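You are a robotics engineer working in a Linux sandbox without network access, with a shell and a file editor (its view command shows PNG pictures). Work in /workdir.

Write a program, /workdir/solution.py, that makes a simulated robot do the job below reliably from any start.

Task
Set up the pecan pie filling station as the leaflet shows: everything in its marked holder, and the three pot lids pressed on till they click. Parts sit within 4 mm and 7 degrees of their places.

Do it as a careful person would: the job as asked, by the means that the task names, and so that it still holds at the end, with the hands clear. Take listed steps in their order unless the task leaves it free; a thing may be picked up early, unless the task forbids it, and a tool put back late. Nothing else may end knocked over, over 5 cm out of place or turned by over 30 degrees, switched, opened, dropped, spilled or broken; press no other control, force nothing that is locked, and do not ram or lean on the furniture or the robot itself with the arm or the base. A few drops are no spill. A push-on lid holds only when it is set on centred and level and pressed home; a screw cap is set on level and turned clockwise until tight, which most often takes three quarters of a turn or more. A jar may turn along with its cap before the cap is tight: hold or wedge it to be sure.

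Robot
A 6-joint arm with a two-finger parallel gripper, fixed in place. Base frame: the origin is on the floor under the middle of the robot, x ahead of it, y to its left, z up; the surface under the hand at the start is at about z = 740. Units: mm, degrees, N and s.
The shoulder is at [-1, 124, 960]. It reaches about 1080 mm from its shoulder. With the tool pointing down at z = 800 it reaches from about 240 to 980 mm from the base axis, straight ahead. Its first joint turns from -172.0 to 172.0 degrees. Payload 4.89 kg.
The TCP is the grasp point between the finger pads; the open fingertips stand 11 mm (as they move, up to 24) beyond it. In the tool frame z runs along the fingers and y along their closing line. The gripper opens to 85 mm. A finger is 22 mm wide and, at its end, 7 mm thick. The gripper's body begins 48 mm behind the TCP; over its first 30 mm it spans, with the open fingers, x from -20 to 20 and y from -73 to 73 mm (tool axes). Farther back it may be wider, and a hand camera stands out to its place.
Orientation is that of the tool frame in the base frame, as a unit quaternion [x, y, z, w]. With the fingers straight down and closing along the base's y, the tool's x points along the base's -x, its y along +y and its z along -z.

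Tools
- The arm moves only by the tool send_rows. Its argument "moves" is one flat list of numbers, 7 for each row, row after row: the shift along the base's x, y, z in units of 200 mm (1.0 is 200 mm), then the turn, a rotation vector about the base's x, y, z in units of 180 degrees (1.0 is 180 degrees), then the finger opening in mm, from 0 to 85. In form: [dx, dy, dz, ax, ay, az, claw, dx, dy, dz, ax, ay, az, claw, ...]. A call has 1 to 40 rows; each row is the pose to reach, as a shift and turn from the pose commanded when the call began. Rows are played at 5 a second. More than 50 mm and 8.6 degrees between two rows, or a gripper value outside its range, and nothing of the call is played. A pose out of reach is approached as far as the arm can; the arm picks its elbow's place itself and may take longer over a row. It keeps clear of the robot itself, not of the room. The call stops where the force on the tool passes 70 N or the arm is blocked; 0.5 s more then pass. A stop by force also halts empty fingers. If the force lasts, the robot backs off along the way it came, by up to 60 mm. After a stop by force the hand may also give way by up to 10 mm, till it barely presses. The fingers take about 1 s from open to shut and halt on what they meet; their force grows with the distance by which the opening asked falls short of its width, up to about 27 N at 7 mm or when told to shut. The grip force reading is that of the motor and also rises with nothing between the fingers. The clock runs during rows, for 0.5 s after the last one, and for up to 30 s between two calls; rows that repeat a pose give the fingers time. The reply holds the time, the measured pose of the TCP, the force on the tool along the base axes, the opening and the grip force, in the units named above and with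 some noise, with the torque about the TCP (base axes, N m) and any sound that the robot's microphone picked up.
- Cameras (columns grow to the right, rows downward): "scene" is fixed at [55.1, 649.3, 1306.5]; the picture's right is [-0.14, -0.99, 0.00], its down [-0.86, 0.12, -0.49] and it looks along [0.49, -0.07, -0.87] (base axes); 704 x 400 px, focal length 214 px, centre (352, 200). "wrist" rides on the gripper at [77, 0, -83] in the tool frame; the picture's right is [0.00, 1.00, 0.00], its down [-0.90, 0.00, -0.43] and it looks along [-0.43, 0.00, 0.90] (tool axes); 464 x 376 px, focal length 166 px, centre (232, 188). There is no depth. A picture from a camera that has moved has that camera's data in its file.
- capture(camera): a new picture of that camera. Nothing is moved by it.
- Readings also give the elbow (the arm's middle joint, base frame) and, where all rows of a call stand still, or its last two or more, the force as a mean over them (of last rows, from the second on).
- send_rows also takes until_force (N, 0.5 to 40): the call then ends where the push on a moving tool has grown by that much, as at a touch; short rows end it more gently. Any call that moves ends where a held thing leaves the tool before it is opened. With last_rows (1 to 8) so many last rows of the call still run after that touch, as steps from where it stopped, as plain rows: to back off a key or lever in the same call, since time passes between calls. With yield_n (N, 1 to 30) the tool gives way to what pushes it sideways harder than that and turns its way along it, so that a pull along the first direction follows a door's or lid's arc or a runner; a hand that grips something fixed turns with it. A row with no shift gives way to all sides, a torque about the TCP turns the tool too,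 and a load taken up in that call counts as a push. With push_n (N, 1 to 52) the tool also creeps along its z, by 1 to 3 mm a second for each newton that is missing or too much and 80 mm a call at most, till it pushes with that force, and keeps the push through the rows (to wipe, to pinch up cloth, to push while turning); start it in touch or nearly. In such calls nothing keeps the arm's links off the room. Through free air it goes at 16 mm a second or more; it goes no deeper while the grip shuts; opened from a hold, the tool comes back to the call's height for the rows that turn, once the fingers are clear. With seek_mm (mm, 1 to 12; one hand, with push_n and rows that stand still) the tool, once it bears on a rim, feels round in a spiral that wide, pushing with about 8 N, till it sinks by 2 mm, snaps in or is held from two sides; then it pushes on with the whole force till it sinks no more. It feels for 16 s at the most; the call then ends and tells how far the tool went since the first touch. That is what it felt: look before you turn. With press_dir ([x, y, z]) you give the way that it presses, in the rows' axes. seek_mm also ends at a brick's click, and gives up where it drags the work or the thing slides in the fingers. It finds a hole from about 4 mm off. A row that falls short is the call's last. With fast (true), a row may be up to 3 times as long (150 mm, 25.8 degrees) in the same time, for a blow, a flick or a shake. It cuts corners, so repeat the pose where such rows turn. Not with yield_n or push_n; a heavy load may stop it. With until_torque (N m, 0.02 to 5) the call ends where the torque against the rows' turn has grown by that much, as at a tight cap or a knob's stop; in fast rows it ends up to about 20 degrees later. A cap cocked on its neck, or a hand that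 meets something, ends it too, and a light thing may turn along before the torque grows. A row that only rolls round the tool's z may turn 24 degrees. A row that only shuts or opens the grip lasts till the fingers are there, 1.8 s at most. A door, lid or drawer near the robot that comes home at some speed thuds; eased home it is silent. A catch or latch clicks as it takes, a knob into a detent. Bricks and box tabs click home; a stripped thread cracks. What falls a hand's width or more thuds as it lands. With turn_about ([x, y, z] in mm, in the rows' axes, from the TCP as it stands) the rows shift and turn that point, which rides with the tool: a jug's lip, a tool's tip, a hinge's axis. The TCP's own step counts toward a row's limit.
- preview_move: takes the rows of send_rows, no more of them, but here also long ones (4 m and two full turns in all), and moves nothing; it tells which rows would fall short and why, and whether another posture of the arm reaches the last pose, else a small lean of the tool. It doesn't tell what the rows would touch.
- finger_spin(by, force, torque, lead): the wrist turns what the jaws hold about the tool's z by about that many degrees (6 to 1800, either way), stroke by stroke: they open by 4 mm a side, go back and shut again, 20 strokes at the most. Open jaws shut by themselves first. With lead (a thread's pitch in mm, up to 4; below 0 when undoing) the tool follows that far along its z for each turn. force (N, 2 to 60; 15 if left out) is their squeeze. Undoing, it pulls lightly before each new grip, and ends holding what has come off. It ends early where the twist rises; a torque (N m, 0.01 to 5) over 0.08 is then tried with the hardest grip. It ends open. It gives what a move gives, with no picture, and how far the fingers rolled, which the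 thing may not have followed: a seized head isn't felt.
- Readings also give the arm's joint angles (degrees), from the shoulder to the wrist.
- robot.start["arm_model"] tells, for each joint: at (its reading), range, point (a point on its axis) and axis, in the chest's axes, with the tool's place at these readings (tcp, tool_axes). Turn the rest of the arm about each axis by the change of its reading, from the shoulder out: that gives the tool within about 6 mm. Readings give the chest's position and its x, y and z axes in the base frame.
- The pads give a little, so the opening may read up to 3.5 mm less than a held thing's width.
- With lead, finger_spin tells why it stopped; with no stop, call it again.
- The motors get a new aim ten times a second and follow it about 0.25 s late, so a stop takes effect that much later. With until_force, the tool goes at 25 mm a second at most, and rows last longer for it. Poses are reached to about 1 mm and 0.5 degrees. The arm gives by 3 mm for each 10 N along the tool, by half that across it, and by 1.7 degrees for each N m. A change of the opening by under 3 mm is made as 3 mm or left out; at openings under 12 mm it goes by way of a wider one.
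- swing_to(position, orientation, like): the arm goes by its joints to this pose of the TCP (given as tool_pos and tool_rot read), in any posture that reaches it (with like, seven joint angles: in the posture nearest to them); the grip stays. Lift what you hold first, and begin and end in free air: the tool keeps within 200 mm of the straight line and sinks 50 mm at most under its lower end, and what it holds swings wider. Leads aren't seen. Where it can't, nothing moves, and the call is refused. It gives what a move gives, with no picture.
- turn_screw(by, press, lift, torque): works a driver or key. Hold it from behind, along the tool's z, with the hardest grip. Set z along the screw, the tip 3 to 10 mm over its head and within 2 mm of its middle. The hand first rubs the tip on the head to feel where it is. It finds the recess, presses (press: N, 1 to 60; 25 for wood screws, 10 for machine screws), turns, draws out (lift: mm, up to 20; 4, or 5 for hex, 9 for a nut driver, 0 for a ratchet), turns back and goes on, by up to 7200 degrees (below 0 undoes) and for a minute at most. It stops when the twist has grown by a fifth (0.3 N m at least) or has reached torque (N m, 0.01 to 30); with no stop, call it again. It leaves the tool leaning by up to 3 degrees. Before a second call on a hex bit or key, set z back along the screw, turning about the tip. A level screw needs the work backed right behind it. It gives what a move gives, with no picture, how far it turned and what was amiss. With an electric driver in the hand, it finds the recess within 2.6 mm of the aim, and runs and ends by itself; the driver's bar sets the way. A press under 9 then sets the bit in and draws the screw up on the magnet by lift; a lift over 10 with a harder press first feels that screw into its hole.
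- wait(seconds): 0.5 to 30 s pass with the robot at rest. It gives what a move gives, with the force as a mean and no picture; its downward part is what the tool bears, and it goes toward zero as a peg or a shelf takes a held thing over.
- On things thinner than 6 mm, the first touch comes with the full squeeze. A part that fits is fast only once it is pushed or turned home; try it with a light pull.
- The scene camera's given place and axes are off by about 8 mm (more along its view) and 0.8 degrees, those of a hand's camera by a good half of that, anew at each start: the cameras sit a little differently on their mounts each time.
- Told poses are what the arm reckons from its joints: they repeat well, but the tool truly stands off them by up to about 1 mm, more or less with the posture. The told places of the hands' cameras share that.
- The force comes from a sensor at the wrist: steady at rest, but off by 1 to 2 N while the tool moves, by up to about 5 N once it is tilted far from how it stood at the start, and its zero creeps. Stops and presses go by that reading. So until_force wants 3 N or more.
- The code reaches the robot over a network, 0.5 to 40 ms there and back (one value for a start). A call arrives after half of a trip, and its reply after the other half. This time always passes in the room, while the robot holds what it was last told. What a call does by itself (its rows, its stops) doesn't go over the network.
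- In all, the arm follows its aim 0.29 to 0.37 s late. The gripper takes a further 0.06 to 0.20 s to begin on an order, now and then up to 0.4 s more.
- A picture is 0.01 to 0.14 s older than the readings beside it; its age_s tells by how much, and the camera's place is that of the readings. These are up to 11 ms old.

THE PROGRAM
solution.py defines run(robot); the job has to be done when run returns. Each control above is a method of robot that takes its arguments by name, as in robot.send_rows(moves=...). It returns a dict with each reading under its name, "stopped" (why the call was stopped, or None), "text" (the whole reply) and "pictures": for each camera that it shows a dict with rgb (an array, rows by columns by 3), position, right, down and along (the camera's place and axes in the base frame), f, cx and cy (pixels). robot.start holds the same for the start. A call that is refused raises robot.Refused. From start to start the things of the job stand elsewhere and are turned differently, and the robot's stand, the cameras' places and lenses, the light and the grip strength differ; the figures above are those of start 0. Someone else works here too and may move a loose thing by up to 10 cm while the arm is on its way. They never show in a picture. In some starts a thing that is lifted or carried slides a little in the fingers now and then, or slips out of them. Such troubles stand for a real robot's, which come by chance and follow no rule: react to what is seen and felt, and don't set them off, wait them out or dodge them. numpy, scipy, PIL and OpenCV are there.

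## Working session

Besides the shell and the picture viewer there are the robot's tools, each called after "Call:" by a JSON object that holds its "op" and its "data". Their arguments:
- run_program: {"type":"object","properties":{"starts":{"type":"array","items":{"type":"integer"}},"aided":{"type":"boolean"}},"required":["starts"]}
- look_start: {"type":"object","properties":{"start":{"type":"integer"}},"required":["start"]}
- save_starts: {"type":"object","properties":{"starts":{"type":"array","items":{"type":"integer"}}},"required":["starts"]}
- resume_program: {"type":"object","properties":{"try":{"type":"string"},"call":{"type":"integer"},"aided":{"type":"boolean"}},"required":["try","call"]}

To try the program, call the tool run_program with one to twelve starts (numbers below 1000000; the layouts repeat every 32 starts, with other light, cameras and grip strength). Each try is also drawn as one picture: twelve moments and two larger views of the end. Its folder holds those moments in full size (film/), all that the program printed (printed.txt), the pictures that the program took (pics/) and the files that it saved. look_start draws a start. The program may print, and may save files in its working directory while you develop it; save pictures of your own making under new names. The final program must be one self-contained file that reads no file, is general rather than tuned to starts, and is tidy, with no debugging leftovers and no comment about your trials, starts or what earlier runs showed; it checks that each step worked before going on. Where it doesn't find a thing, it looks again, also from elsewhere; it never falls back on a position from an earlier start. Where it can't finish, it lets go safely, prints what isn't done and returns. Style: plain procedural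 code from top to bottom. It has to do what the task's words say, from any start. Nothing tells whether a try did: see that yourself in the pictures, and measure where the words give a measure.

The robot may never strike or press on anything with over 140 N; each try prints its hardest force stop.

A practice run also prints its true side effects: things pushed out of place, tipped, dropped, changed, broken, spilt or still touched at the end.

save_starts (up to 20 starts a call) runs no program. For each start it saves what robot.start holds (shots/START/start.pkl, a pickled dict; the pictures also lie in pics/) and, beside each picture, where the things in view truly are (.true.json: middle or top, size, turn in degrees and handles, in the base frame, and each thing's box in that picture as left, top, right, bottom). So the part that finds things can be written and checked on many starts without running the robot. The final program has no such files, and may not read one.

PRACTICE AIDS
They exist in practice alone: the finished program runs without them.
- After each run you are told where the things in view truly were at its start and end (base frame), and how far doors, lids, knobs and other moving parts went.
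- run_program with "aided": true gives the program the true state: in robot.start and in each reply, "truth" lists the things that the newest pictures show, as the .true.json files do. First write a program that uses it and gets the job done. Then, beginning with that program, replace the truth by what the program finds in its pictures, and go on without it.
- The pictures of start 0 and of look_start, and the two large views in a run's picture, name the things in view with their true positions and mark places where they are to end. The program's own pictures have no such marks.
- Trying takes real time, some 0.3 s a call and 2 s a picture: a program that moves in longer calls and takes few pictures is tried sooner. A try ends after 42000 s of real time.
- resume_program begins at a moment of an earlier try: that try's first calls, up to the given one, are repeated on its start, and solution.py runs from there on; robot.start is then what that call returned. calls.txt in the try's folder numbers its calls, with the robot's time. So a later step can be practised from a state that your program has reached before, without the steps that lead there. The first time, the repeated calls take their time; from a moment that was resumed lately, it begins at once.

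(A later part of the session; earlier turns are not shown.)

```bash
cd /workdir && cat src/1_shapes.py src/2_arm.py
```

```text
"""Sets up the pecan pie filling station: bowl, eggs, bottles, pots, lids and whisk, in the leaflet's order.

Every thing has a model. The model is found in the wrist camera's pictures by its colours, fitted there by its
edges, and used to keep the hand clear of it. Lengths are in mm, angles in degrees and forces in N.
"""
from itertools import islice, product, takewhile
from types import SimpleNamespace as Record

import cv2
import numpy as np
from scipy.ndimage import gaussian_filter1d
from scipy.spatial.transform import Rotation

TABLE = 740.0
TRAY_TOP = TABLE + 11.6
UP = np.array([0.0, 0.0, 1.0])
AXIS = np.array([60.0, 0.0, 960.0])      # where the arm's first two joints cross
CAMERA = np.array([77.0, 0.0, -83.0])    # the wrist camera in the tool's axes

state = Record()


class Trouble(Exception):
    """A step did not work out."""


# ---------------------------------------------------------------- vectors

def unit(v):
    v = np.asarray(v, float)
    return v / (np.linalg.norm(v, axis=-1, keepdims=True) + 1e-12)


def turn(axis, angle):
    return Rotation.from_rotvec(unit(axis) * np.radians(angle)).as_matrix()


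def heading(angle):
    return np.array([np.cos(np.radians(angle)), np.sin(np.radians(angle)), 0.0])


def bearing(v):
    return np.degrees(np.arctan2(v[1], v[0]))


def between(a, b):
    return np.degrees(np.arccos(np.clip(unit(a) @ unit(b), -1, 1)))


def wrap(angle):
    return (angle + 180) % 360 - 180


def swing(a, b):
    """The shortest rotation that takes direction a to direction b."""
    return turn(np.cross(a, b), between(a, b))


def axes(z, x):
    z = unit(z)
    x = unit(x - z * (z @ x))
    return np.column_stack([x, np.cross(z, x), z])


def pointing_down(yaw, pitch=0.0):
    """The tool's axes with the fingers down, or pitched away from the camera's side."""
    return turn(UP, yaw) @ turn([0, 1, 0], 180 - pitch)


# ---------------------------------------------------------------- models

def turned(rows, at=(0, 0, 0)):
    """A solid of revolution from rows of radius, height and the colour of the stretch that begins there."""
    profile = np.array([row[:2] for row in rows], float)
    size = profile.max(0)
    mirrored = profile - [[3, 0]] * (profile[:, :1] < 0.01)
    mask = np.zeros((int(size[1] * 4) + 240, int(size[0] * 4) + 120), np.uint8)
    cv2.fillPoly(mask, [np.round((mirrored + [0, 30]) * 64).astype(np.int32)], 1, shift=4)
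    field = (cv2.distanceTransform(1 - mask, cv2.DIST_L2, 5) - cv2.distanceTransform(mask, cv2.DIST_L2, 5)) / 4
    return Record(profile=profile, colours=[row[2] for row in rows[:-1]], field=field, at=np.array(at, float),
                  middle=at + UP * size[1] / 2, span=np.hypot(size[0], size[1] / 2))


def ring(at, radius, height, colour, taper=0.0, wall=3.0):
    return turned([(radius - taper, 0, None), (radius - taper + wall, 0, colour), (radius + wall, height, colour),
                   (radius, height, colour), (radius - taper, 0, None)], at)


def slab(at, size, colour, lean=0.0):
    """A box whose top face, of that colour, has its middle at the given point."""
    rot = turn([1, 0, 0], lean)
    half = np.array(size) / 2
    return Record(profile=None, colour=colour, at=np.array(at, float), half=half, rot=rot,
                  middle=at - rot[:, 2] * half[2], span=np.linalg.norm(half))


def pot(label, filling):
    return [turned([(0, 0, None), (25, 0, 'clear'), (27, 3, 'clear'), (27, 44.2, label), (27, 66.5, 'clear'),
                    (27, 69, 'clear'), (24.3, 74, 'clear'), (24.3, 84, filling), (0, 84, None)])]


def egg():
    s = -np.cos(np.linspace(0, np.pi, 25))
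    radius = 21.1 * np.sqrt(1 - s * s) * (1 - 0.13 * s + 0.006 * s * s)
    return [turned([(r, 28.6 * (1 + z), 'shell') for r, z in zip(radius, s)])]


HOLDERS = {'bowl': ring((-110, 22, 0), 55.7, 6, 'black'),
           'egg 1': ring((18, -80, 0), 21.35, 13.8, 'grey', wall=2.55),
           'egg 2': ring((95, -80, 0), 21.35, 13.8, 'grey', wall=2.55),
           'egg 3': ring((172, -80, 0), 21.35, 13.8, 'grey', wall=2.55),
           'syrup': ring((50, 78, 0), 25, 22, 'brown'),
           'bourbon': ring((140, 78, 0), 18, 22, 'orange'),
           'sugar': ring((18, -5, 0), 28.2, 18, 'yellow'),
           'pecans': ring((95, -5, 0), 28.2, 18, 'green'),
           'chocolate': ring((172, -5, 0), 28.2, 18, 'blue'),
           'whisk': ring((-178, -88, 0), 12, 34, 'black')}

MODELS = {
    'tray': [slab((0, 0, 0), (418, 234, 12), 'white')] + list(HOLDERS.values()),
    'leaflet': [slab((0, -23, 131.5), (423, 296, 40), 'paper', lean=60.3), slab((0, 10, 12), (423, 180, 12), None)],
    'flat': [slab((0, 0, 3), (195, 60, 3), 'pulp')] + [ring((x, 0, 3), 21.5, 16, 'pulp', 5) for x in (-65, 0, 65)],
    'bowl': [turned([(0, 0, None), (43, 0, 'mirror'), (57, 10, 'mirror'), (67, 25, 'mirror'), (75, 45, 'mirror'),
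                     (82, 70, 'mirror'), (89.3, 75.3, 'mirror'), (83, 75.5, 'steel'), (0, 75.5, None)])],
    'egg': egg(),
    'cup': [HOLDERS['egg 1']],
    'syrup': [turned([(0, 0, None), (21.6, 0, 'syrup'), (24.1, 2, 'syrup'), (24.1, 29.3, 'cream'), (24.1, 87, 'syrup'),
                      (18.3, 95, 'syrup'), (10.2, 109, 'syrup'), (10.2, 121, None), (12.2, 121, 'cap'),
                      (12.2, 135, 'cap'), (0, 135, None)])],
    'bourbon': [turned([(0, 0, None), (14.7, 0, 'amber'), (16.8, 2, 'amber'), (16.8, 29.4, 'cream'),
                        (16.8, 64.6, 'amber'), (12.9, 78, 'amber'), (11.6, 82, 'amber'), (11.6, 98.7, 'black'),
                        (11.6, 111.5, 'black'), (0, 111.5, None)])],
    'sugar': pot('yellow', 'sugar'),
    'pecans': pot('green', 'pecans'),
    'chocolate': pot('blue', 'chocolate'),
    'lid': [turned([(0, 0, None), (28.7, 0, 'red'), (28.7, 14, 'red'), (0, 14, None)])],
    'whisk': [turned([(0, 0, None), (8.4, 0, 'black'), (10.6, 3, 'black'), (10.6, 93, 'collar'),
                      (10, 107.4, 'collar'), (7.2, 110.4, None), (0, 110.4, None)]),
              turned([(0, 0, None), (5.5, 0, 'wire'), (15, 39, 'wire'), (26, 84, 'wire'), (20, 106, 'wire'),
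                      (0, 116, None)], (0, 0, 111))]}

FIXTURES = ('tray', 'leaflet', 'flat')
POTS = ('sugar', 'pecans', 'chocolate')


def new_thing(kind, pos, rot):
    return Record(kind=kind, pos=np.array(pos, float), rot=np.array(rot, float), place=None, measured=False)


def part_distance(part, points):
    """How far points in the thing's own axes lie outside one of its parts."""
    if part.profile is None:
        beyond = np.abs((points - part.middle) @ part.rot) - part.half
        return np.linalg.norm(np.maximum(beyond, 0), axis=1) + np.minimum(beyond.max(1), 0)
    points = points - part.at
    row, column = (points[:, 2] + 30) * 4, np.hypot(points[:, 0], points[:, 1]) * 4
    i = np.clip(row + 0.5, 0, part.field.shape[0] - 1).astype(int)
    j = np.minimum(column + 0.5, part.field.shape[1] - 1).astype(int)
    return part.field[i, j] + np.maximum(np.hypot(row - i, column - j) - 1, 0) / 4


def distance(points, things, limit):
    """How far each point lies from the nearest of the things, up to a limit."""
    flat = points.reshape(-1, 3)
    result = np.full(len(flat), float(limit))
    if not len(flat):
        return result.reshape(points.shape[:-1])
    low, high, square = flat.min(0), flat.max(0), (flat * flat).sum(1)
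    for thing in things:
        for part in MODELS[thing.kind]:
            middle, span = thing.pos + thing.rot @ part.middle, part.span + limit
            if np.linalg.norm(middle - np.clip(middle, low, high)) < span:
                near = np.flatnonzero(square - 2 * flat @ middle < span * span - middle @ middle)
                result[near] = np.minimum(result[near], part_distance(part, (flat[near] - thing.pos) @ thing.rot))
    return result.reshape(points.shape[:-1])


def on_profile(part, t, angle):
    """Points of a solid of revolution; t counts along the rows of its profile."""
    rows = np.arange(len(part.profile))
    r, z = np.interp(t, rows, part.profile[:, 0]), np.interp(t, rows, part.profile[:, 1])
    return part.at + np.column_stack([r * np.cos(angle), r * np.sin(angle), z])


def skin(thing, step=6.0):
    """Points all over a round thing."""
    points = []
    for part in MODELS[thing.kind]:
        run = np.r_[0, np.cumsum(np.hypot(*np.diff(part.profile, axis=0).T))]
        t = np.r_[np.arange(len(run)), np.interp(np.arange(0, run[-1], step * 1.5), run, np.arange(len(run)))]
        count = int(part.profile[:, 0].max() * 6.3 / step / 4 + 1) * 4
        points.append(on_profile(part, np.repeat(t, count), np.tile(np.arange(count) * 2 * np.pi / count, len(t))))
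    return thing.pos + np.vstack(points) @ thing.rot.T


def middle_of(thing):
    return thing.pos + thing.rot @ MODELS[thing.kind][0].middle


def tilt_of(thing):
    return between(thing.rot[:, 2], UP)


# ---------------------------------------------------------------- the hand and the arm

def fingertip(opening):
    """How far the fingertips stand beyond the TCP."""
    return np.interp(opening, [0, 30, 43, 55, 70, 85], [24.2, 23.5, 22.2, 20.2, 16.5, 11])


def hand_boxes(opening):
    """The hand as boxes in the tool's axes: lower corner, upper corner and the room that each one wants."""
    tip, y = fingertip(opening), opening / 2
    finger = [((-11, y, tip - 12), (11, y + 7.5, tip), 1.5), ((-11, y, tip - 38), (11, y + 12, tip - 12), 2.5),
              ((-14, y, tip - 48), (14, y + 20, tip - 38), 4), ((-20, y - 6, -55), (20, y + 31, tip - 48), 5),
              ((-20, 30, -100), (20, max(y + 31, 62), -55), 5)]
    other = [((a[0], -b[1], a[2]), (b[0], -a[1], b[2]), room) for a, b, room in finger]
    return finger + other + [((-20, -42, -80), (20, 42, -48), 4), ((-36, -42, -200), (36, 42, -80), 6),
                             ((-56, -17, -122), (-32, 17, -85), 6), ((36, -10, -130), (66, 10, -105), 6),
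                             ((63, -15, -118), (99, 15, -85), 6)]


def hand_points(opening):
    """Points on the hand's faces in the tool's axes, and the room that each one wants."""
    opening = round(opening)
    if opening not in state.hands:
        points, rooms = [], []
        for low, high, room in hand_boxes(opening):
            lines = [np.linspace(a, b, int((b - a) / (3.5 * room)) + 2) for a, b in zip(low, high)]
            grid = np.stack(np.meshgrid(*lines), -1).reshape(-1, 3)
            grid = grid[(np.isclose(grid, low) | np.isclose(grid, high)).any(1)]
            points.append(grid)
            rooms.append(np.full(len(grid), room))
        state.hands[opening] = np.vstack(points), np.concatenate(rooms)
    return state.hands[opening]


def posture(pos, rot):
    """The last joint's angle, the nearness to the arm's limits and points along the arm; None if out of reach."""
    tool = rot[:, 2]
    wrist = pos - 242 * tool - AXIS
    if np.hypot(*wrist[:2]) < 230:
        return None
    out = heading(bearing(wrist) - np.degrees(np.arcsin(133.3 / np.hypot(*wrist[:2]))))
    side = np.array([-out[1], out[0], 0])
    droop = np.arctan2(-tool @ out, -tool[2])
    link = np.cos(droop) * out - np.sin(droop) * UP
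    knuckle = wrist - 99.7 * link
    x, z = knuckle @ out, knuckle[2]
    if x < 168 or np.hypot(x, z) > 812 or abs(tool @ side) > 0.92:
        return None
    bend = np.arccos((x * x + z * z - 425 ** 2 - 392.2 ** 2) / (2 * 425 * 392.2))
    lift = np.arctan2(x, z) - np.arctan2(392.2 * np.sin(bend), 425 + 392.2 * np.cos(bend))
    roll = np.degrees(np.arctan2(rot[:, 0] @ np.cross(link, tool), rot[:, 0] @ -link))
    if abs(roll) > 170 or np.degrees(lift) < -13 or not -60 < np.degrees(lift + bend - droop) < 265:
        return None
    elbow, end = 425 * (np.sin(lift) * out + np.cos(lift) * UP), x * out + z * UP
    points = [*np.linspace(elbow, end, 6), (end + knuckle) / 2, knuckle, knuckle + 20 * side, wrist, wrist + 50 * tool]
    return Record(roll=roll, strain=max(abs(roll) - 120, 210 - x, 0) / 6, points=AXIS + points)


def clearance(poses, opening, things, load=None, limit=25.0):
    """For each pose, the room to spare round the arm, the hand and its load (points in the tool's axes)."""
    arms = [posture(*pose) for pose in poses]
    result = np.full(len(poses), -999.0)
    able = [i for i, arm in enumerate(arms) if arm]
    if able:
        points, rooms = hand_points(opening)
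        if load is not None:
            points, rooms = np.vstack([points, load]), np.r_[rooms, np.zeros(len(load))]
        hand = np.array([poses[i][0] + points @ poses[i][1].T for i in able])
        arm = np.array([arms[i].points for i in able])
        gaps = np.minimum(distance(hand, things, limit + 6) - rooms, 8 * (hand[..., 2] - TABLE - rooms + 0.5))
        arm_gaps = np.minimum(distance(arm, things, limit + 70), arm[..., 2] - TABLE) - 70
        result[able] = np.minimum(np.minimum(gaps.min(1), arm_gaps.min(1)), limit)
    return result


def yaw_of(rot):
    return bearing(-(swing(rot[:, 2], -UP) @ rot)[:, 0])


def line(start, end, step=45.0, angle=7.5, curved=False):
    """Poses from one pose to another, straight or curving round the robot, in steps of at most that size."""
    (p0, r0), (p1, r1) = start, end
    yaw, roll = yaw_of(r0), wrap(yaw_of(r1) - yaw_of(r0))
    sweep = wrap(bearing(p1 - AXIS) - bearing(p0 - AXIS)) * curved
    count = int(max(np.linalg.norm(p1 - p0) / step, max(abs(roll), between(r0[:, 2], r1[:, 2])) / angle)) + 1
    while True:
        poses = [(AXIS + turn(UP, sweep * f) @ ((p0 - AXIS) * (1 - f) + turn(UP, -sweep) @ (p1 - AXIS) * f),
                  swing(-UP, r0[:, 2] * (1 - f) + r1[:, 2] * f) @ pointing_down(yaw + roll * f))
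                 for f in np.arange(count + 1) / count]
        if all(np.linalg.norm(a[0] - b[0]) <= step and np.trace(a[1].T @ b[1]) >= 1 + 2 * np.cos(np.radians(angle))
               for a, b in zip(poses, poses[1:])):
            return poses[1:]
        count += count // 5 + 1


def note(reply):
    """Keeps the readings of a reply; a held thing goes along with the tool."""
    state.reply = reply
    heard = [row for row in reply['text'].split('\n') if row.startswith('heard')]
    state.clicks += any('snap' in row or 'click' in row for row in heard)
    state.tool = np.array(reply['tool_pos'], float), Rotation.from_quat(reply['tool_rot']).as_matrix()
    if state.held:
        pos, rot = state.tool
        state.held.pos, state.held.rot = pos + rot @ state.in_hand[0], rot @ state.in_hand[1]


def rows_for(poses):
    """The rows for these poses; the turns count on past half a turn."""
    pos, rot = state.aim
    rows, last = [], np.zeros(3)
    for p, r in poses:
        spin = Rotation.from_matrix(r @ rot.T).as_rotvec() / np.pi
        last = spin if np.linalg.norm(spin - last) < 1 else spin - 2 * unit(spin)
        rows += [*(p - pos) / 200, *last, state.opening]
    return [float(value) for value in rows]


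def play(poses, opening=None, **options):
    """Sends the tool through the poses. Returns why it was stopped, or None."""
    state.opening = state.opening if opening is None else opening
    for first in range(0, len(poses), 40):
        batch = poses[first:first + 40]
        note(state.robot.send_rows(moves=rows_for(batch), **options))
        stopped = state.reply['stopped'] or ('a pose was out of reach' if 'out of reach' in state.reply['text'] else '')
        # Rows count from the last pose commanded, so the readings keep small errors from adding up.
        error = state.tool[0] - batch[-1][0]
        at_rest = len(batch) > 1 and batch[-1] is batch[-2] and np.linalg.norm(error) < 3
        state.aim = state.tool if stopped else (batch[-1][0] + 0.4 * at_rest * error, batch[-1][1])
        if state.held and ('left the tool' in stopped or state.reply['opening'] < state.opening + 1.2):
            state.lost, state.held = state.held, None
            raise Trouble('it slipped out of the fingers')
        if stopped:
            return stopped
    return None


def move(poses):
    stopped = play(poses + poses[-1:])
    if stopped:
        raise Trouble('the arm was stopped: ' + stopped)


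def shift(by, step=20.0):
    move(line(state.aim, (state.aim[0] + by, state.aim[1]), step=step))


def rise(height):
    """Goes straight up to a height, as far as the arm can."""
    pos, rot = state.aim
    if height > pos[2]:
        move(list(takewhile(lambda pose: posture(*pose), line(state.aim, (np.r_[pos[:2], height], rot), step=20))))


def set_fingers(opening):
    if opening != state.opening and play([state.aim] * 2, opening):
        raise Trouble('the fingers were stopped')


def others(*but):
    return [thing for thing in state.things if not any(thing is one for one in but)]


def load_points():
    return (skin(state.held) - state.tool[0]) @ state.tool[1] if state.held else None


def lifted(pose, height):
    """A pose raised to a height, and drawn in or out as far as the arm needs for that."""
    pos, rot = pose
    out = heading(bearing(pos - AXIS))
    for by in (0, -20, 20, -45, 45, -80, 80, -130, 130):
        above = np.r_[pos[:2], height] + by * out
        if posture(above, rot) and posture(above + 0.3 * by * out, rot):
            return above, rot
    return pose


def detours(start, goal):
    """Yields the corners of ways between two poses: direct, or up, across and down, lowest first."""
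    yield [start, goal]
    yaw = yaw_of(start[1]) + wrap(yaw_of(goal[1]) - yaw_of(start[1])) / 2
    for rise in (0, 20, 40, 60, 90, 120, 160, 200, 250, 300):
        height = max(start[0][2], goal[0][2]) + rise
        first, last = lifted(start, height), lifted(goal, height)
        yield [start, first, last, goal]
        middle = ((first[0] + last[0]) / 2 - AXIS)[:2]
        middle = np.r_[AXIS[:2] + unit(middle) * np.clip(np.hypot(*middle), 480, 760), height]
        for half_turn in (0, 180):
            yield [start, first, (middle, pointing_down(yaw + half_turn)), last, goal]


def through(corners, step, angle):
    return [pose for a, b in zip(corners, corners[1:]) if not (np.allclose(a[0], b[0]) and np.allclose(a[1], b[1]))
            for pose in line(a, b, step, angle, curved=True)] or corners[-1:]


def within_reach(poses):
    """Asks the robot whether its arm can follow these poses."""
    sparse = poses[::-(len(poses) // 40 + 1)][::-1]
    return 'fall short' not in state.robot.preview_move(moves=rows_for(sparse))['text']


def route(goal):
    """The lowest way to a pose that keeps well clear of everything, or else the clearest; None if there is none."""
    things, load, opening = others(state.held), load_points(), state.reply['opening']
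    ends = [state.aim, goal]
    end_gaps = clearance(ends, opening, things, load)
    best, best_gap = None, -3.0
    for corners in detours(*ends):
        rows = through(corners, 35 if state.held else 46, 8.2)
        arms = [posture(*pose) for pose in rows]
        if not all(arms) or any(abs(a.roll - b.roll) > 40 for a, b in zip(arms, arms[1:])):
            continue
        poses = through(corners, 14, 6)
        wanted = np.full(len(poses), 20.0)
        for end, gap in zip(ends, end_gaps):
            away = np.array([np.hypot(*(p - end[0])[:2]) + 1.5 * between(r[:, 0], end[1][:, 0]) for p, r in poses])
            wanted = np.minimum(wanted, np.clip(gap, -6, 3) - 1 + away / 3)
        gaps = clearance(poses, opening, things, load)
        gap = (gaps - wanted)[gaps > -999].min(initial=0)
        if gap > best_gap and within_reach(rows):
            best, best_gap = rows, gap
            if gap >= 0:
                break
    return best


def travel(goal):
    poses = route(goal)
    if poses is None:
        state.shunned.append(goal)
        raise Trouble('there is no clear way for the arm')
    move(poses)
```

```bash
cd /workdir && cat src/5_handle.py
```

```text
# ---------------------------------------------------------------- keeping track of the things

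COUNTS = {'leaflet': 1, 'bowl': 1, 'lid': 3, 'chocolate': 1, 'pecans': 1, 'sugar': 1, 'syrup': 1, 'bourbon': 1,
          'whisk': 1, 'flat': 1, 'egg': 3}


def outward(point):
    return bearing(point - AXIS)


def copy_of(thing):
    return new_thing(thing.kind, thing.pos, thing.rot)


def lacking(kind):
    return COUNTS[kind] - sum(thing.kind == kind for thing in state.things)


def find_tray():
    """Looks over the table from high up, in one direction after another, till the tray is seen."""
    for direction, away in ((25, 600), (60, 600), (-15, 600), (40, 750), (0, 750), (100, 600), (-55, 600)):
        middle = np.r_[AXIS[:2], TABLE] + away * heading(direction)
        view = look(middle, 500, direction, 77, TABLE + 340)
        state.table = find_table([view])
        found = search('tray', [view], middle, 650) if state.table is not None else []
        if found:
            state.tray = found[0]
            state.things.append(state.tray)
            return view
    raise Trouble('the tray was not found')


def round_tray(x, y):
    """A point of the table, x to the right of the tray's middle and y behind it, and the bearing of y."""
    back = state.tray.rot[:, 1] * np.sign(state.tray.rot[:, 1] @ (state.tray.pos - AXIS))
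    return np.r_[state.tray.pos[:2], TABLE] + x * np.cross(back, UP) + y * back, bearing(back)


def look_round_tray(stations, reach, lowest):
    views = []
    for x, y, swerve, slope in stations:
        target, yaw = round_tray(x, y)
        views.append(look(target, reach, yaw + swerve, slope, lowest))
    return views


def calibrate(views):
    """Fits the tray and the camera's mount together."""
    share = fit(state.tray, views, [5, 5, 0.2, 0, 0, 2], (6, 4, 3, 2, 1.5, 1.5), mount=(6, 1))[0]
    if share < 0.5:
        raise Trouble('the pictures of the tray do not agree')


def take_stock():
    """Finds the tray, calibrates the camera on it and finds everything else; what is on the tray goes with it."""
    kept, state.things, former = [thing for thing in state.things if thing.place], [], state.tray
    move(line(state.aim, lifted(state.aim, max(state.aim[0][2], TABLE + 360))))
    views = [find_tray()]
    views += look_round_tray([(450, 100, 0, 65), (400, -120, -60, 77), (170, -100, 50, 77), (-170, -100, -50, 77),
                              (-420, -150, 60, 77), (-400, 50, 0, 65)], 430, TABLE + 310)
    calibrate(views)
    state.table = find_table(views)
    for thing in kept:
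        spin = state.tray.rot @ former.rot.T
        thing.pos, thing.rot = state.tray.pos + spin @ (thing.pos - former.pos), spin @ thing.rot
    state.things += kept
    for kind in filter(lacking, COUNTS):
        state.things += search(kind, views, state.tray.pos, 800, lacking(kind))
    lowest = TABLE + (310 if lacking('leaflet') else 190)
    views += look_round_tray([(-40, -20, 80, 65), (0, -20, 0, 45), (40, -20, -80, 65), (0, -40, 0, 88)], 300, lowest)
    calibrate(views)
    for thing in others(state.tray, *kept):
        settle(thing, views, (2, 1.5))
    if any(lacking(kind) for kind in COUNTS):
        search_table()
    return True


def search_table():
    """Looks over the whole table again, from closer by, for whatever is not known."""
    for swerve in (-40, 40):
        views = look_round_tray([(x, y, swerve * np.sign(y), 70) for x, y in
                                 ((-500, -180), (-450, 120), (-200, -180), (0, 40), (250, -180), (300, 150),
                                  (550, 100), (520, -180))], 330, TABLE + (310 if lacking('leaflet') else 210))
        for kind in COUNTS:
            if lacking(kind):
                state.things += search(kind, views, state.tray.pos, 850, lacking(kind), kind not in FIXTURES)
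        if not any(lacking(kind) for kind in COUNTS if kind != 'flat'):
            return


def find_again(thing):
    """Forgets where a thing was and looks for it round there, then on the whole table."""
    state.things = others(thing)
    around = np.r_[middle_of(thing)[:2], TABLE]
    rise(min(TABLE + 210, state.aim[0][2] + 80))
    views = [look(around, 310, outward(around) + swerve, slope, TABLE + 200)
             for swerve, slope in ((0, 55), (60, 70), (-60, 70))]
    for one in others(state.tray):
        if not one.place and not in_place(one, views):
            state.things = others(one)
            state.things += search(one.kind, views, one.pos, 200, 1, one.kind not in FIXTURES)
    state.things += search(thing.kind, views, around, 260, 1, True)
    if any(lacking(kind) for kind in COUNTS if kind not in FIXTURES):
        search_table()


def in_place(thing, views):
    """False if the views have a thing's place well in sight and do not show it there."""
    trial = copy_of(thing)
    share, length, _ = fit(trial, views, [1.5, 1.5, 0.5, 0, 0, 0], (2, 1.5), itself=thing)
    return length < 40 or share > 0.3


def line_up(view, thing):
    """Shifts a view till it agrees with the tray or an egg's cup, which takes out the arm's error in that posture."""
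    mark = copy_of(state.tray)
    if thing.kind == 'egg':
        mark = new_thing('cup', seat_of(thing.place).pos - mark.rot @ MODELS['cup'][0].at, mark.rot)
    known = mark.pos
    fit(mark, [view], [1, 1, 1, 0, 0, 0], (5, 3, 2, 1.5), itself=state.tray)
    view.pos = view.pos + known - mark.pos


def rough_in_holder(thing, views):
    """Fits a thing in its holder roughly; an egg may lean there any way."""
    trials, seat = [copy_of(thing)], seat_of(thing.place)
    if thing.kind == 'egg':
        for angle, tilt in product(range(0, 360, 60), (7, 20)):
            rot = turn(heading(angle + 90), tilt)
            trials.append(new_thing('egg', seat.pos + 2.6 * heading(angle) + 28.6 * (UP - rot[:, 2]), rot))
    best_fit(thing, trials, views, [4, 4, 3, 8, 8, 8], (7, 4, 2.5))


def look_closely(thing):
    """Fits a thing in full from low views on several sides. Returns whether they show it."""
    middle, reach = middle_of(thing), 135 if thing.kind == 'egg' else 115 + 1.3 * MODELS[thing.kind][0].span
    sides = [(outward(middle) - 45, 45), (outward(middle) + 45, 35)]
    if tilt_of(thing) > 45:
        across = outward(middle) + (bearing(thing.rot[:, 2]) - outward(middle) + 180) % 180 - 90
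        sides = [(across + 50 * np.sign(wrap(outward(middle) - across)), 65), (across, 35)]
    elif thing.kind == 'egg':
        sides, reach = [(outward(middle) + swerve, 25) for swerve in (-55, 0, 55)], 68 if thing.place else reach
    views = []
    for yaw, slope in sides:
        try:
            views.append(look(middle, reach, yaw, slope, subject=thing, taken=views))
        except Trouble:
            if len(views) < 2:
                raise
    if thing.place:
        rough_in_holder(thing, views)
        for view in views:
            line_up(view, thing)
    else:
        settle(thing, views, (6, 4, 2.5, 1.5))
    share = fit(thing, views, [4, 4, 3, 8, 8, 8], (5, 3, 2, 1.5, 1.5))[0]
    thing.measured = share > (0.65 if thing.kind == 'egg' else 0.35)
    return thing.measured


# ---------------------------------------------------------------- choosing how to grip

def grip(height, width, depth, pitch=0, side=0.0, spin=0, cost=0.0):
    """A pose of the tool in a thing's axes, with the point at this height so deep between the fingertips."""
    rot = pointing_down(0, pitch) @ turn(UP, spin)
    return Record(pos=UP * height - rot @ [side, 0, fingertip(width) - depth], rot=rot, width=width, cost=cost)


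def leaning(height, width, depth, pitches):
    return [grip(height, width, depth, pitch, cost=abs(pitch) / 3) for pitch in pitches]


GRIPS = {
    'bowl': [Record(pos=np.array([0, 81.5, 76]), rot=turn([1, 0, 0], -13) @ pointing_down(yaw), width=4.3, cost=0)
             for yaw in (0, 180)],
    'egg': [grip(25, 42.5, 8.5)] + [grip(25, 42.5, 7, pitch, 4.5 * np.sign(pitch), cost=2 + abs(pitch - 42) / 30)
                                    for pitch in (20, 35, 43, 50, 58, -35, -45, -55, -63)],
    'syrup': leaning(126, 23.6, 17, (0, 15, -15, 30)) + leaning(68, 48, 13, (45, -45, 55, -55)),
    'bourbon': leaning(103, 23, 17, (0, 15, -15, 30)) + leaning(52, 33.5, 9, (45, -45, 55, -55)),
    'lid': [grip(8, 58.3, 6)] + [grip(9.5, 58.3, 4.5, pitch, cost=8) for pitch in (14, -14)],
    'whisk': [grip(height, 21, 9, pitch, cost=abs(pitch - 58) / 5 + abs(height - 75) / 10)
              for height in (62, 75) for pitch in (56, 62, 68)],
    **{kind: leaning(58, 53.6, 12, (0, 15, -15, 30, 45, -45, 55, -55)) for kind in POTS}}

# Grips across a lying thing, or even along an egg, good only for taking it out of an awkward spot.
ACROSS = (60, 80, 100, 120, -60, -80, -100, -120)
FREEING = {'syrup': leaning(55, 48, 12, ACROSS), 'bourbon': leaning(45, 33.5, 8, ACROSS),
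           'whisk': leaning(75, 21, 7, ACROSS), **{kind: leaning(42, 53.6, 12, ACROSS) for kind in POTS},
           'egg': [grip(25 + 3 * abs(y), np.hypot(42.5 * x, 57 * y), 7, pitch, spin=spin, cost=4 * abs(y))
                   for pitch in ACROSS[:4] for spin in range(-180, 180, 30) for x, y, _ in [heading(spin)]]}


def tool_poses(pos, rot, held):
    """The tool's poses for one grip, all round a thing's axis."""
    base = axes(rot[:, 2], -UP if between(rot[:, 2], UP) > 20 else heading(0))
    poses = [(pos + r @ held.pos, r @ held.rot) for r in (base @ turn(UP, roll) for roll in range(0, 360, 15))]
    return [pose for pose in poses if between(pose[1][:, 2], -UP) < 70]


def roominess(poses, opening, things):
    """A score for each pose by the room at it and on the ways in and out; very low where there is none."""
    loose = [thing for thing in things if thing is not state.tray]
    gaps = np.full((2, len(poses)), 12.0)
    for back, up in ((0, 0), (20, 0), (45, 0), (75, 0), (0, 25), (0, 60)):
        able = np.flatnonzero(gaps.min(0) > -1)
        moved = [(poses[i][0] - back * poses[i][1][:, 2] + up * UP, poses[i][1]) for i in able]
        for row, group in zip(gaps, (loose, [state.tray])):
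            row[able] = np.minimum(row[able], clearance(moved, opening, group, limit=12))
    scores = np.where(gaps.min(0) > -1, 6 * np.sqrt(np.maximum(gaps[0], 0)) + 2 * np.clip(gaps[1], -1, 4), -999)
    for i in np.flatnonzero(scores > -999):
        pos, rot = poses[i]
        failed = sum(np.linalg.norm(pos - p) < 90 and np.trace(rot.T @ r) > 2.9 for p, r in state.shunned)
        scores[i] -= posture(pos, rot).strain + 12 * min(failed, 3)
    return scores


def best_setting(thing, seat, held, coming):
    """The score and the pose of the best way to set a thing on a seat, turning little from the pose it comes from."""
    poses = tool_poses(seat.pos, seat.rot, held)
    scores = roominess(poses, release_opening(held), others(thing, seat.on))
    scores -= [between(rot[:, 0], coming[:, 0]) / 60 + between(rot[:, 2], -UP) / 30 for _, rot in poses]
    return (scores.max(), poses[scores.argmax()]) if poses else (-999, None)


def release_opening(held):
    return held.width + (9 if held.width > 10 else 24)


def plan(thing, seat, grips):
    """The best grip that can both take a thing and set it on the seat, with the pose and opening to take it."""
    best = None
    for held in grips:
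        poses = tool_poses(thing.pos, thing.rot, held)
        options = []
        for gap, cost in ((15, 0), (8, 5)) if held.width > 10 else ((32, 0),):
            scores = roominess(poses, held.width + gap, others(thing)) - cost
            options += [(score - between(pose[1][:, 0], state.aim[1][:, 0]) / 60 - abs(pose[1][2, 1]) * 12, pose, gap)
                        for score, pose in zip(scores, poses) if score > -99]
        if options:
            score, pose, gap = max(options, key=lambda option: option[0])
            if best is None or score - held.cost + 29 > best.score:
                score += best_setting(thing, seat, held, pose[1])[0] - held.cost
                if score > -99 and (best is None or score > best.score):
                    best = Record(score=score, grip=held, pose=pose, opening=held.width + gap)
    return best


def spare_seats(thing, tilt):
    """Yields free places on the table near a thing, where it can be set down at this tilt for a while."""
    lines, around = np.arange(-450.0, 451, 30), thing.pos
    spots = np.stack(np.meshgrid(around[0] + lines, around[1] + lines, [TABLE]), -1).reshape(-1, 3)
    room = np.minimum(distance(spots + 10 * UP, others(thing), 150), inside_table(spots)) - MODELS[thing.kind][0].span
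    away = np.hypot(*(spots - AXIS)[:, :2].T)
    scores = np.minimum(room, 70) - np.hypot(*(spots - around)[:, :2].T) / 10
    scores[(room < 25) | (away < 380) | (away > 880)] = -999
    while scores.max() > -999:
        spot = spots[scores.argmax()]
        scores[np.hypot(*(spots - spot)[:, :2].T) < 70] = -999
        for swerve in (180, 120, 240) if tilt else (0,):
            trial = new_thing(thing.kind, spot, turn(UP, outward(spot) + swerve) @ turn([0, 1, 0], tilt))
            trial.pos += np.r_[(spot - middle_of(trial))[:2], TABLE - skin(trial)[:, 2].min()]
            if min(distance(skin(trial), others(thing), 30).min(), inside_table(skin(trial)).min()) > 20:
                yield Record(pos=trial.pos, rot=trial.rot, rim=0.0, on=None, place=None)


def seat_of(place):
    """Where a thing belongs: in a holder of the tray or, for a lid, on the pot in it."""
    if place in HOLDERS:
        holder = HOLDERS[place]
        return Record(pos=state.tray.pos + state.tray.rot @ holder.at, rot=np.eye(3), rim=holder.profile[:, 1].max(),
                      on=None, place=place)
    below = placed(place.split()[0])
    if below is None:
        raise Trouble('its pot is not in place')
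    return Record(pos=below.pos + 76 * below.rot[:, 2], rot=np.eye(3), rim=8.0, on=below, place=place)


def placed(place):
    return next((thing for thing in state.things if thing.place == place), None)


# ---------------------------------------------------------------- taking a thing and setting it down

def creep(by, force):
    """Moves slowly till the tool is pushed back. Returns whether it was."""
    stopped = play(line(state.aim, (state.aim[0] + by, state.aim[1]), step=3), until_force=force)
    if stopped and 'as was asked' not in stopped:
        raise Trouble('the arm was stopped: ' + stopped)
    return bool(stopped)


def ease_to(pos, rot):
    move(line(state.aim, (pos, rot), step=15, angle=5))


def still_there(thing, view):
    """Whether a view from just above shows a thing where it is thought to be; takes over a small shift."""
    tries = []
    for start in [0 * UP] + [away * heading(angle) for away in (7, 15) for angle in range(0, 360, 45)]:
        trial = new_thing(thing.kind, thing.pos + start, thing.rot)
        tries.append((fit(trial, [view], [2, 2, 0, 0, 0, 0], (6, 4, 2.5, 1.5), itself=thing)[0], trial.pos))
        if tries[0][0] > 0.65:
            break
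    share, pos = max(tries, key=lambda one: one[0])
    if share < 0.4 or np.linalg.norm(pos - thing.pos) > 5:
        return False
    thing.pos = pos
    return True


def grasp(thing, way):
    """Grips a thing as planned. Returns False if it was not there."""
    pos, rot = way.pose
    tips = pos + (fingertip(way.opening) * rot[:, 2] + 11 * np.outer([-1, 1], rot[:, 0]))
    top = skin(thing)[:, 2].max() if thing.kind != 'whisk' else pos[2]
    back = np.clip((top + 12 - tips[:, 2].min()) / -rot[2, 2], 30, 75)
    travel((pos - back * rot[:, 2], rot))
    set_fingers(way.opening)
    before = thing.pos
    if not still_there(thing, take_view()):
        return False
    pos = pos + thing.pos - before
    ease_to(pos - back * rot[:, 2], rot)
    if creep(back * rot[:, 2], 6):
        state.shunned.append(way.pose)
        shift(-np.linalg.norm(state.aim[0] - pos + back * rot[:, 2]) * rot[:, 2])
        return False
    set_fingers(way.grip.width - 5 if thing.kind == 'egg' else 0)
    if abs(state.reply['opening'] - way.grip.width) > (2.2 if thing.kind == 'bowl' else 3.3):
        state.shunned.append(way.pose)
        set_fingers(way.opening)
        shift(-back * rot[:, 2])
        return False
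    pos, rot = state.tool
    between_fingers = (thing.pos - pos) @ rot
    if thing.kind != 'bowl':
        between_fingers[1] = -(way.grip.pos @ way.grip.rot)[1]
    state.held, state.in_hand, state.width = thing, (between_fingers, rot.T @ thing.rot), state.reply['opening']
    thing.place, thing.measured = None, False
    return True


def held_grip():
    """The grip as it truly is."""
    pos, rot = state.in_hand
    return Record(pos=-pos @ rot, rot=rot.T, width=state.width)


def look_in_hand(view):
    """Fits the held thing. One picture shows depth badly, so the pose from the grasp yields only to a clear slide."""
    thing, (pos, rot) = state.held, state.tool
    frame, pivot = axes(thing.rot[:, 2], np.cross(rot[:, 1], thing.rot[:, 2])), pos + 12 * rot[:, 2]
    firm = {'bowl': [2, 1, 2, 5, 3, 1], 'egg': [2, 0.5, 2, 0.5, 0.5, 0.5]}.get(thing.kind, [0.2, 0.5, 2, 0.5, 0.15, 0])
    best = unmoved = copy_of(thing)
    best_share = fit(unmoved, [view], firm, (5, 3, 2.5, 2), frame, pivot, itself=thing)[0] + 0.12
    if best_share < 0.85:
        for slide, freedom in product((3, 7, 12, 17, 22, 28), (firm, np.maximum(firm, [2, 0, 2, 0, 2, 0]))):
            trial = new_thing(thing.kind, thing.pos - slide * UP, thing.rot)
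            share = fit(trial, [view], freedom, (8, 5, 3, 2.5, 2), frame, pivot, itself=thing)[0]
            if share > max(best_share, 0.55) and np.linalg.norm(trial.pos - unmoved.pos) > 4.5:
                best, best_share = trial, share + 0.02
    thing.pos, thing.rot = best.pos, best.rot
    state.in_hand = (thing.pos - pos) @ rot, rot.T @ thing.rot
    return best_share


def seen_seat(seat, view):
    """The seat's middle as this view has it, which takes out the arm's own error in this posture."""
    if not seat.place:
        return seat.pos
    tray = copy_of(state.tray)
    share, length, _ = fit(tray, [view], [0.15, 0.15, 0.08, 0, 0, 0], (4, 2.5, 1.5), itself=state.tray)
    if length > 200 and share < 0.3:
        state.lost = state.tray
        raise Trouble('the tray is not where it was')
    return seat.pos + tray.pos - state.tray.pos


def set_down(seat):
    """Carries the held thing over its seat, lines it up by a picture and lowers it till it stands.

    If it lands on the holder's rim, it is pushed harder, and then tried nearer to and farther from the camera."""
    thing = state.held
    for attempt, nudge in enumerate((0, 0, -1.7, 1.7, -3.4, 3.4)):
        if attempt == 0 or between(thing.rot[:, 2], seat.rot[:, 2]) > 8:
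            score, pose = best_setting(thing, seat, held_grip(), state.aim[1])
            if score < -99:
                raise Trouble('there is no room for the hand at its place')
            travel((pose[0] + UP * (seat.rim + 14), pose[1]))
        view = take_view()
        look_in_hand(view)
        if between(thing.rot[:, 2], seat.rot[:, 2]) > 8:
            continue
        foot = seen_seat(seat, view) + nudge * heading(bearing(seat.pos - view.pos))
        righting = swing(thing.rot[:, 2], seat.rot[:, 2])
        pos, rot = foot + righting @ (state.tool[0] - thing.pos), righting @ state.tool[1]
        ease_to(pos + UP * (seat.rim + 5), rot)
        touched = creep(-UP * (seat.rim + 21), 3.5 if thing.kind == 'egg' else 9 if attempt else 5)
        above = state.tool[0][2] - pos[2]
        if touched and above < max(3.0, min(seat.rim - 3, 6)):
            return
        shift(UP * (seat.rim + 14 - above), 9)
    raise Trouble('it does not go into its place')


def let_go():
    """Opens the fingers and draws them back off the thing."""
    thing, held = state.held, held_grip()
    state.held = None
    set_fingers(release_opening(held))
    ways = [-60 * state.aim[1][:, 2], 60 * UP]
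    gaps = [clearance(line(state.aim, (state.aim[0] + way, state.aim[1]), step=10), state.opening, others(thing)).min()
            for way in ways]
    shift(ways[int(gaps[0] < min(0, gaps[1]))], 12)


def stand_up(side):
    """Turns the egg that was just gripped in its cup about its middle, till it leans only a little to that side.

    An egg cannot balance, so it goes on resting against the same spot of the cup's wall."""
    egg, (pos, rot) = state.held, state.tool
    middle, pushed = middle_of(egg), pos + rot @ state.in_hand[0] - egg.pos
    egg.rot = swing(egg.rot[:, 2], 25 * egg.rot[:, 2] + pushed) @ egg.rot
    state.in_hand = (egg.pos - pos) @ rot, rot.T @ egg.rot
    righting = swing(egg.rot[:, 2], turn(np.cross(UP, side), 3.6) @ UP)
    pos, rot = middle + righting @ (pos - middle_of(egg)), righting @ rot
    ease_to(pos + 1.5 * UP, rot)
    for _ in range(5):
        ease_to(pos + 0.2 * UP, rot)
        if np.hypot(*(middle_of(egg) - middle)[:2]) < 0.3:
            break


def press_lid(lid):
    """Presses on a lid with the fingertips, harder and harder, till it snaps on."""
    poses = [(lid.pos + UP * (17 + fingertip(24)), pointing_down(yaw)) for yaw in range(0, 360, 15)]
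    scores = roominess(poses, 24, others(lid)) - [between(rot[:, 0], state.aim[1][:, 0]) / 20 for _, rot in poses]
    pos, rot = poses[scores.argmax()]
    travel((pos + 20 * UP, rot))
    set_fingers(24)
    ease_to(pos, rot)
    unloaded = state.reply['wrist_force'][2]
    while not state.clicks and state.reply['wrist_force'][2] - unloaded < 52 and pos[2] - state.aim[0][2] < 36:
        shift(-3 * UP, 0.8)
    play(line(state.aim, (pos, rot), step=6))
    shift(15 * UP)
    return state.clicks > 0
```

```bash
cd /workdir && cat src/6_run.py
```

```text
# ---------------------------------------------------------------- the job

STEPS = [('bowl', 'bowl'), ('egg', 'egg 3'), ('egg', 'egg 2'), ('egg', 'egg 1'), ('syrup', 'syrup'),
         ('bourbon', 'bourbon'), ('sugar', 'sugar'), ('pecans', 'pecans'), ('chocolate', 'chocolate'),
         ('lid', 'sugar lid'), ('lid', 'pecans lid'), ('lid', 'chocolate lid'), ('whisk', 'whisk')]


def offset_of(thing):
    return middle_of(thing) - seat_of(thing.place).pos - UP * MODELS[thing.kind][0].middle[2]


def sits_well(thing, slack):
    """Measures a thing in its place from several sides."""
    if not look_closely(thing):
        state.lost = thing
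        return False
    off, tilt = offset_of(thing), tilt_of(thing)
    print(f'{thing.place}: {np.hypot(*off[:2]):.1f} mm aside, {off[2]:.1f} mm high, {tilt:.1f} degrees')
    return np.linalg.norm(off) < 3.6 and tilt < (4.8 + 1.4 * slack if thing.kind == 'egg' else 4)


def choose(kind, place):
    """The thing for a place: the one that is there already, or else the one that lies freest."""
    for searched in (False, True):
        things = [thing for thing in state.things if thing.kind == kind and thing.place in (place, None)]
        there = [thing for thing in things if np.linalg.norm(thing.pos - seat_of(place).pos) < 40]
        if things:
            return max(there or things, key=lambda thing: distance(skin(thing), others(thing), 40).min())
        if not searched:
            search_table()
    raise Trouble('it was not found')


def resting_tilt(thing):
    return max(SEARCH[thing.kind][2]) if thing.kind in ('egg', 'whisk') or tilt_of(thing) > 45 else 0


def plan_by_way_of_table(thing, place):
    """A free spot from which a thing can be taken to its place, and how to get it there."""
    for seat in islice(spare_seats(thing, resting_tilt(thing)), 12):
        state.things = others(thing)
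        onward = plan(new_thing(thing.kind, seat.pos, seat.rot), seat_of(place), GRIPS[thing.kind])
        state.things.append(thing)
        way = onward and plan(thing, seat, FREEING[thing.kind] if resting_tilt(thing) else GRIPS[thing.kind])
        if way:
            return seat, way
    raise Trouble('there is no way to grip it')


def try_step(kind, place):
    """One attempt to put a thing in its place. Returns whether it sits there as it should."""
    thing, seat = choose(kind, place), seat_of(place)
    slack = np.clip((state.attempt - 4) / 10, 0, 1)
    if thing.place and not thing.measured and kind != 'lid':
        return sits_well(thing, slack)
    if not thing.place and (kind in ('egg', 'whisk') or tilt_of(thing) > 3) and not look_closely(thing):
        state.lost = thing
        return False
    lean = offset_of(thing) if thing.place and kind == 'egg' else None
    leans_in_cup = lean is not None and np.linalg.norm(lean) < 4 and tilt_of(thing) < 20
    way = plan(thing, seat, GRIPS[kind])
    if way is None:
        leans_in_cup = False
        seat, way = plan_by_way_of_table(thing, place)
    if not grasp(thing, way):
        state.lost = thing
        return False
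    state.clicks = 0
    if leans_in_cup:
        stand_up(lean)
    else:
        shift(UP * 25, 9)
        set_down(seat)
    let_go()
    thing.place = seat.place
    return bool(thing.place) and (press_lid(thing) if kind == 'lid' else sits_well(thing, slack))


def put_aside():
    """Sets the held thing on a free spot of the table; an egg may be left to roll over there."""
    thing = state.held
    for tilt in (98, 60, 25) if thing.kind == 'egg' else (0, resting_tilt(thing)) if thing.kind != 'whisk' else (86,):
        for seat in islice(spare_seats(thing, tilt), 9):
            if best_setting(thing, seat, held_grip(), state.aim[1])[0] > -99:
                set_down(seat)
                let_go()
                state.lost = state.lost or thing
                return
    raise Trouble('there is no free spot for what the hand holds')


def recover():
    """After a mishap: sets down what is still held, and looks for what was lost."""
    if state.held:
        put_aside()
    thing, state.lost = state.lost, None
    if thing and thing is state.tray:
        take_stock()
    elif thing:
        find_again(thing)


def persist(name, attempts, action, *arguments):
    """Repeats an action till it works. Returns whether it did."""
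    state.shunned = []
    for state.attempt in range(attempts):
        try:
            recover()
            if action(*arguments):
                return True
        except (Trouble, state.robot.Refused) as trouble:
            print(f'{name}: {trouble}')
    return False


def inspect(done):
    """Looks at the station again and strikes off what has moved since it was set down, as an egg may."""
    views = look_round_tray([(-60, -20, 50, 55), (60, -20, -50, 55)], 300, TABLE + 260)
    for kind, place in STEPS:
        thing = placed(place)
        if place in done and kind != 'lid':
            if not (thing and (kind != 'egg' and in_place(thing, views) or sits_well(thing, 1))):
                done.remove(place)
    return True


def finish():
    """Lowers what is still held till it rests, lets go of it and takes the hand up and away."""
    if state.held:
        creep(UP * (TABLE - 5 - skin(state.held)[:, 2].min()), 5)
        let_go()
    travel(lifted(state.aim, max(state.aim[0][2], TABLE + 280)))


def run(robot):
    state.robot, state.hands, state.things, state.tray, state.held, state.lost = robot, {}, [], None, None, None
    state.mount, state.wood, state.opening, state.clicks = np.zeros(6), np.array([5.1, 0.2, -0.33]), 85, 0
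    note(robot.start)
    state.aim = state.tool
    done = set()
    for _ in range(3 if persist('looking round', 3, take_stock) else 0):
        for kind, place in STEPS:
            if place not in done and (kind != 'lid' or place.split()[0] in done):
                if persist(place, 16 if kind == 'egg' else 8, try_step, kind, place):
                    done.add(place)
        persist('looking it over', 2, inspect, done)
        if len(done) == len(STEPS):
            break
    try:
        finish()
    except (Trouble, robot.Refused) as trouble:
        print(f'taking the hand away: {trouble}')
    undone = [place for _, place in STEPS if place not in done]
    print('not done: ' + ', '.join(undone) if undone else 'done')
```

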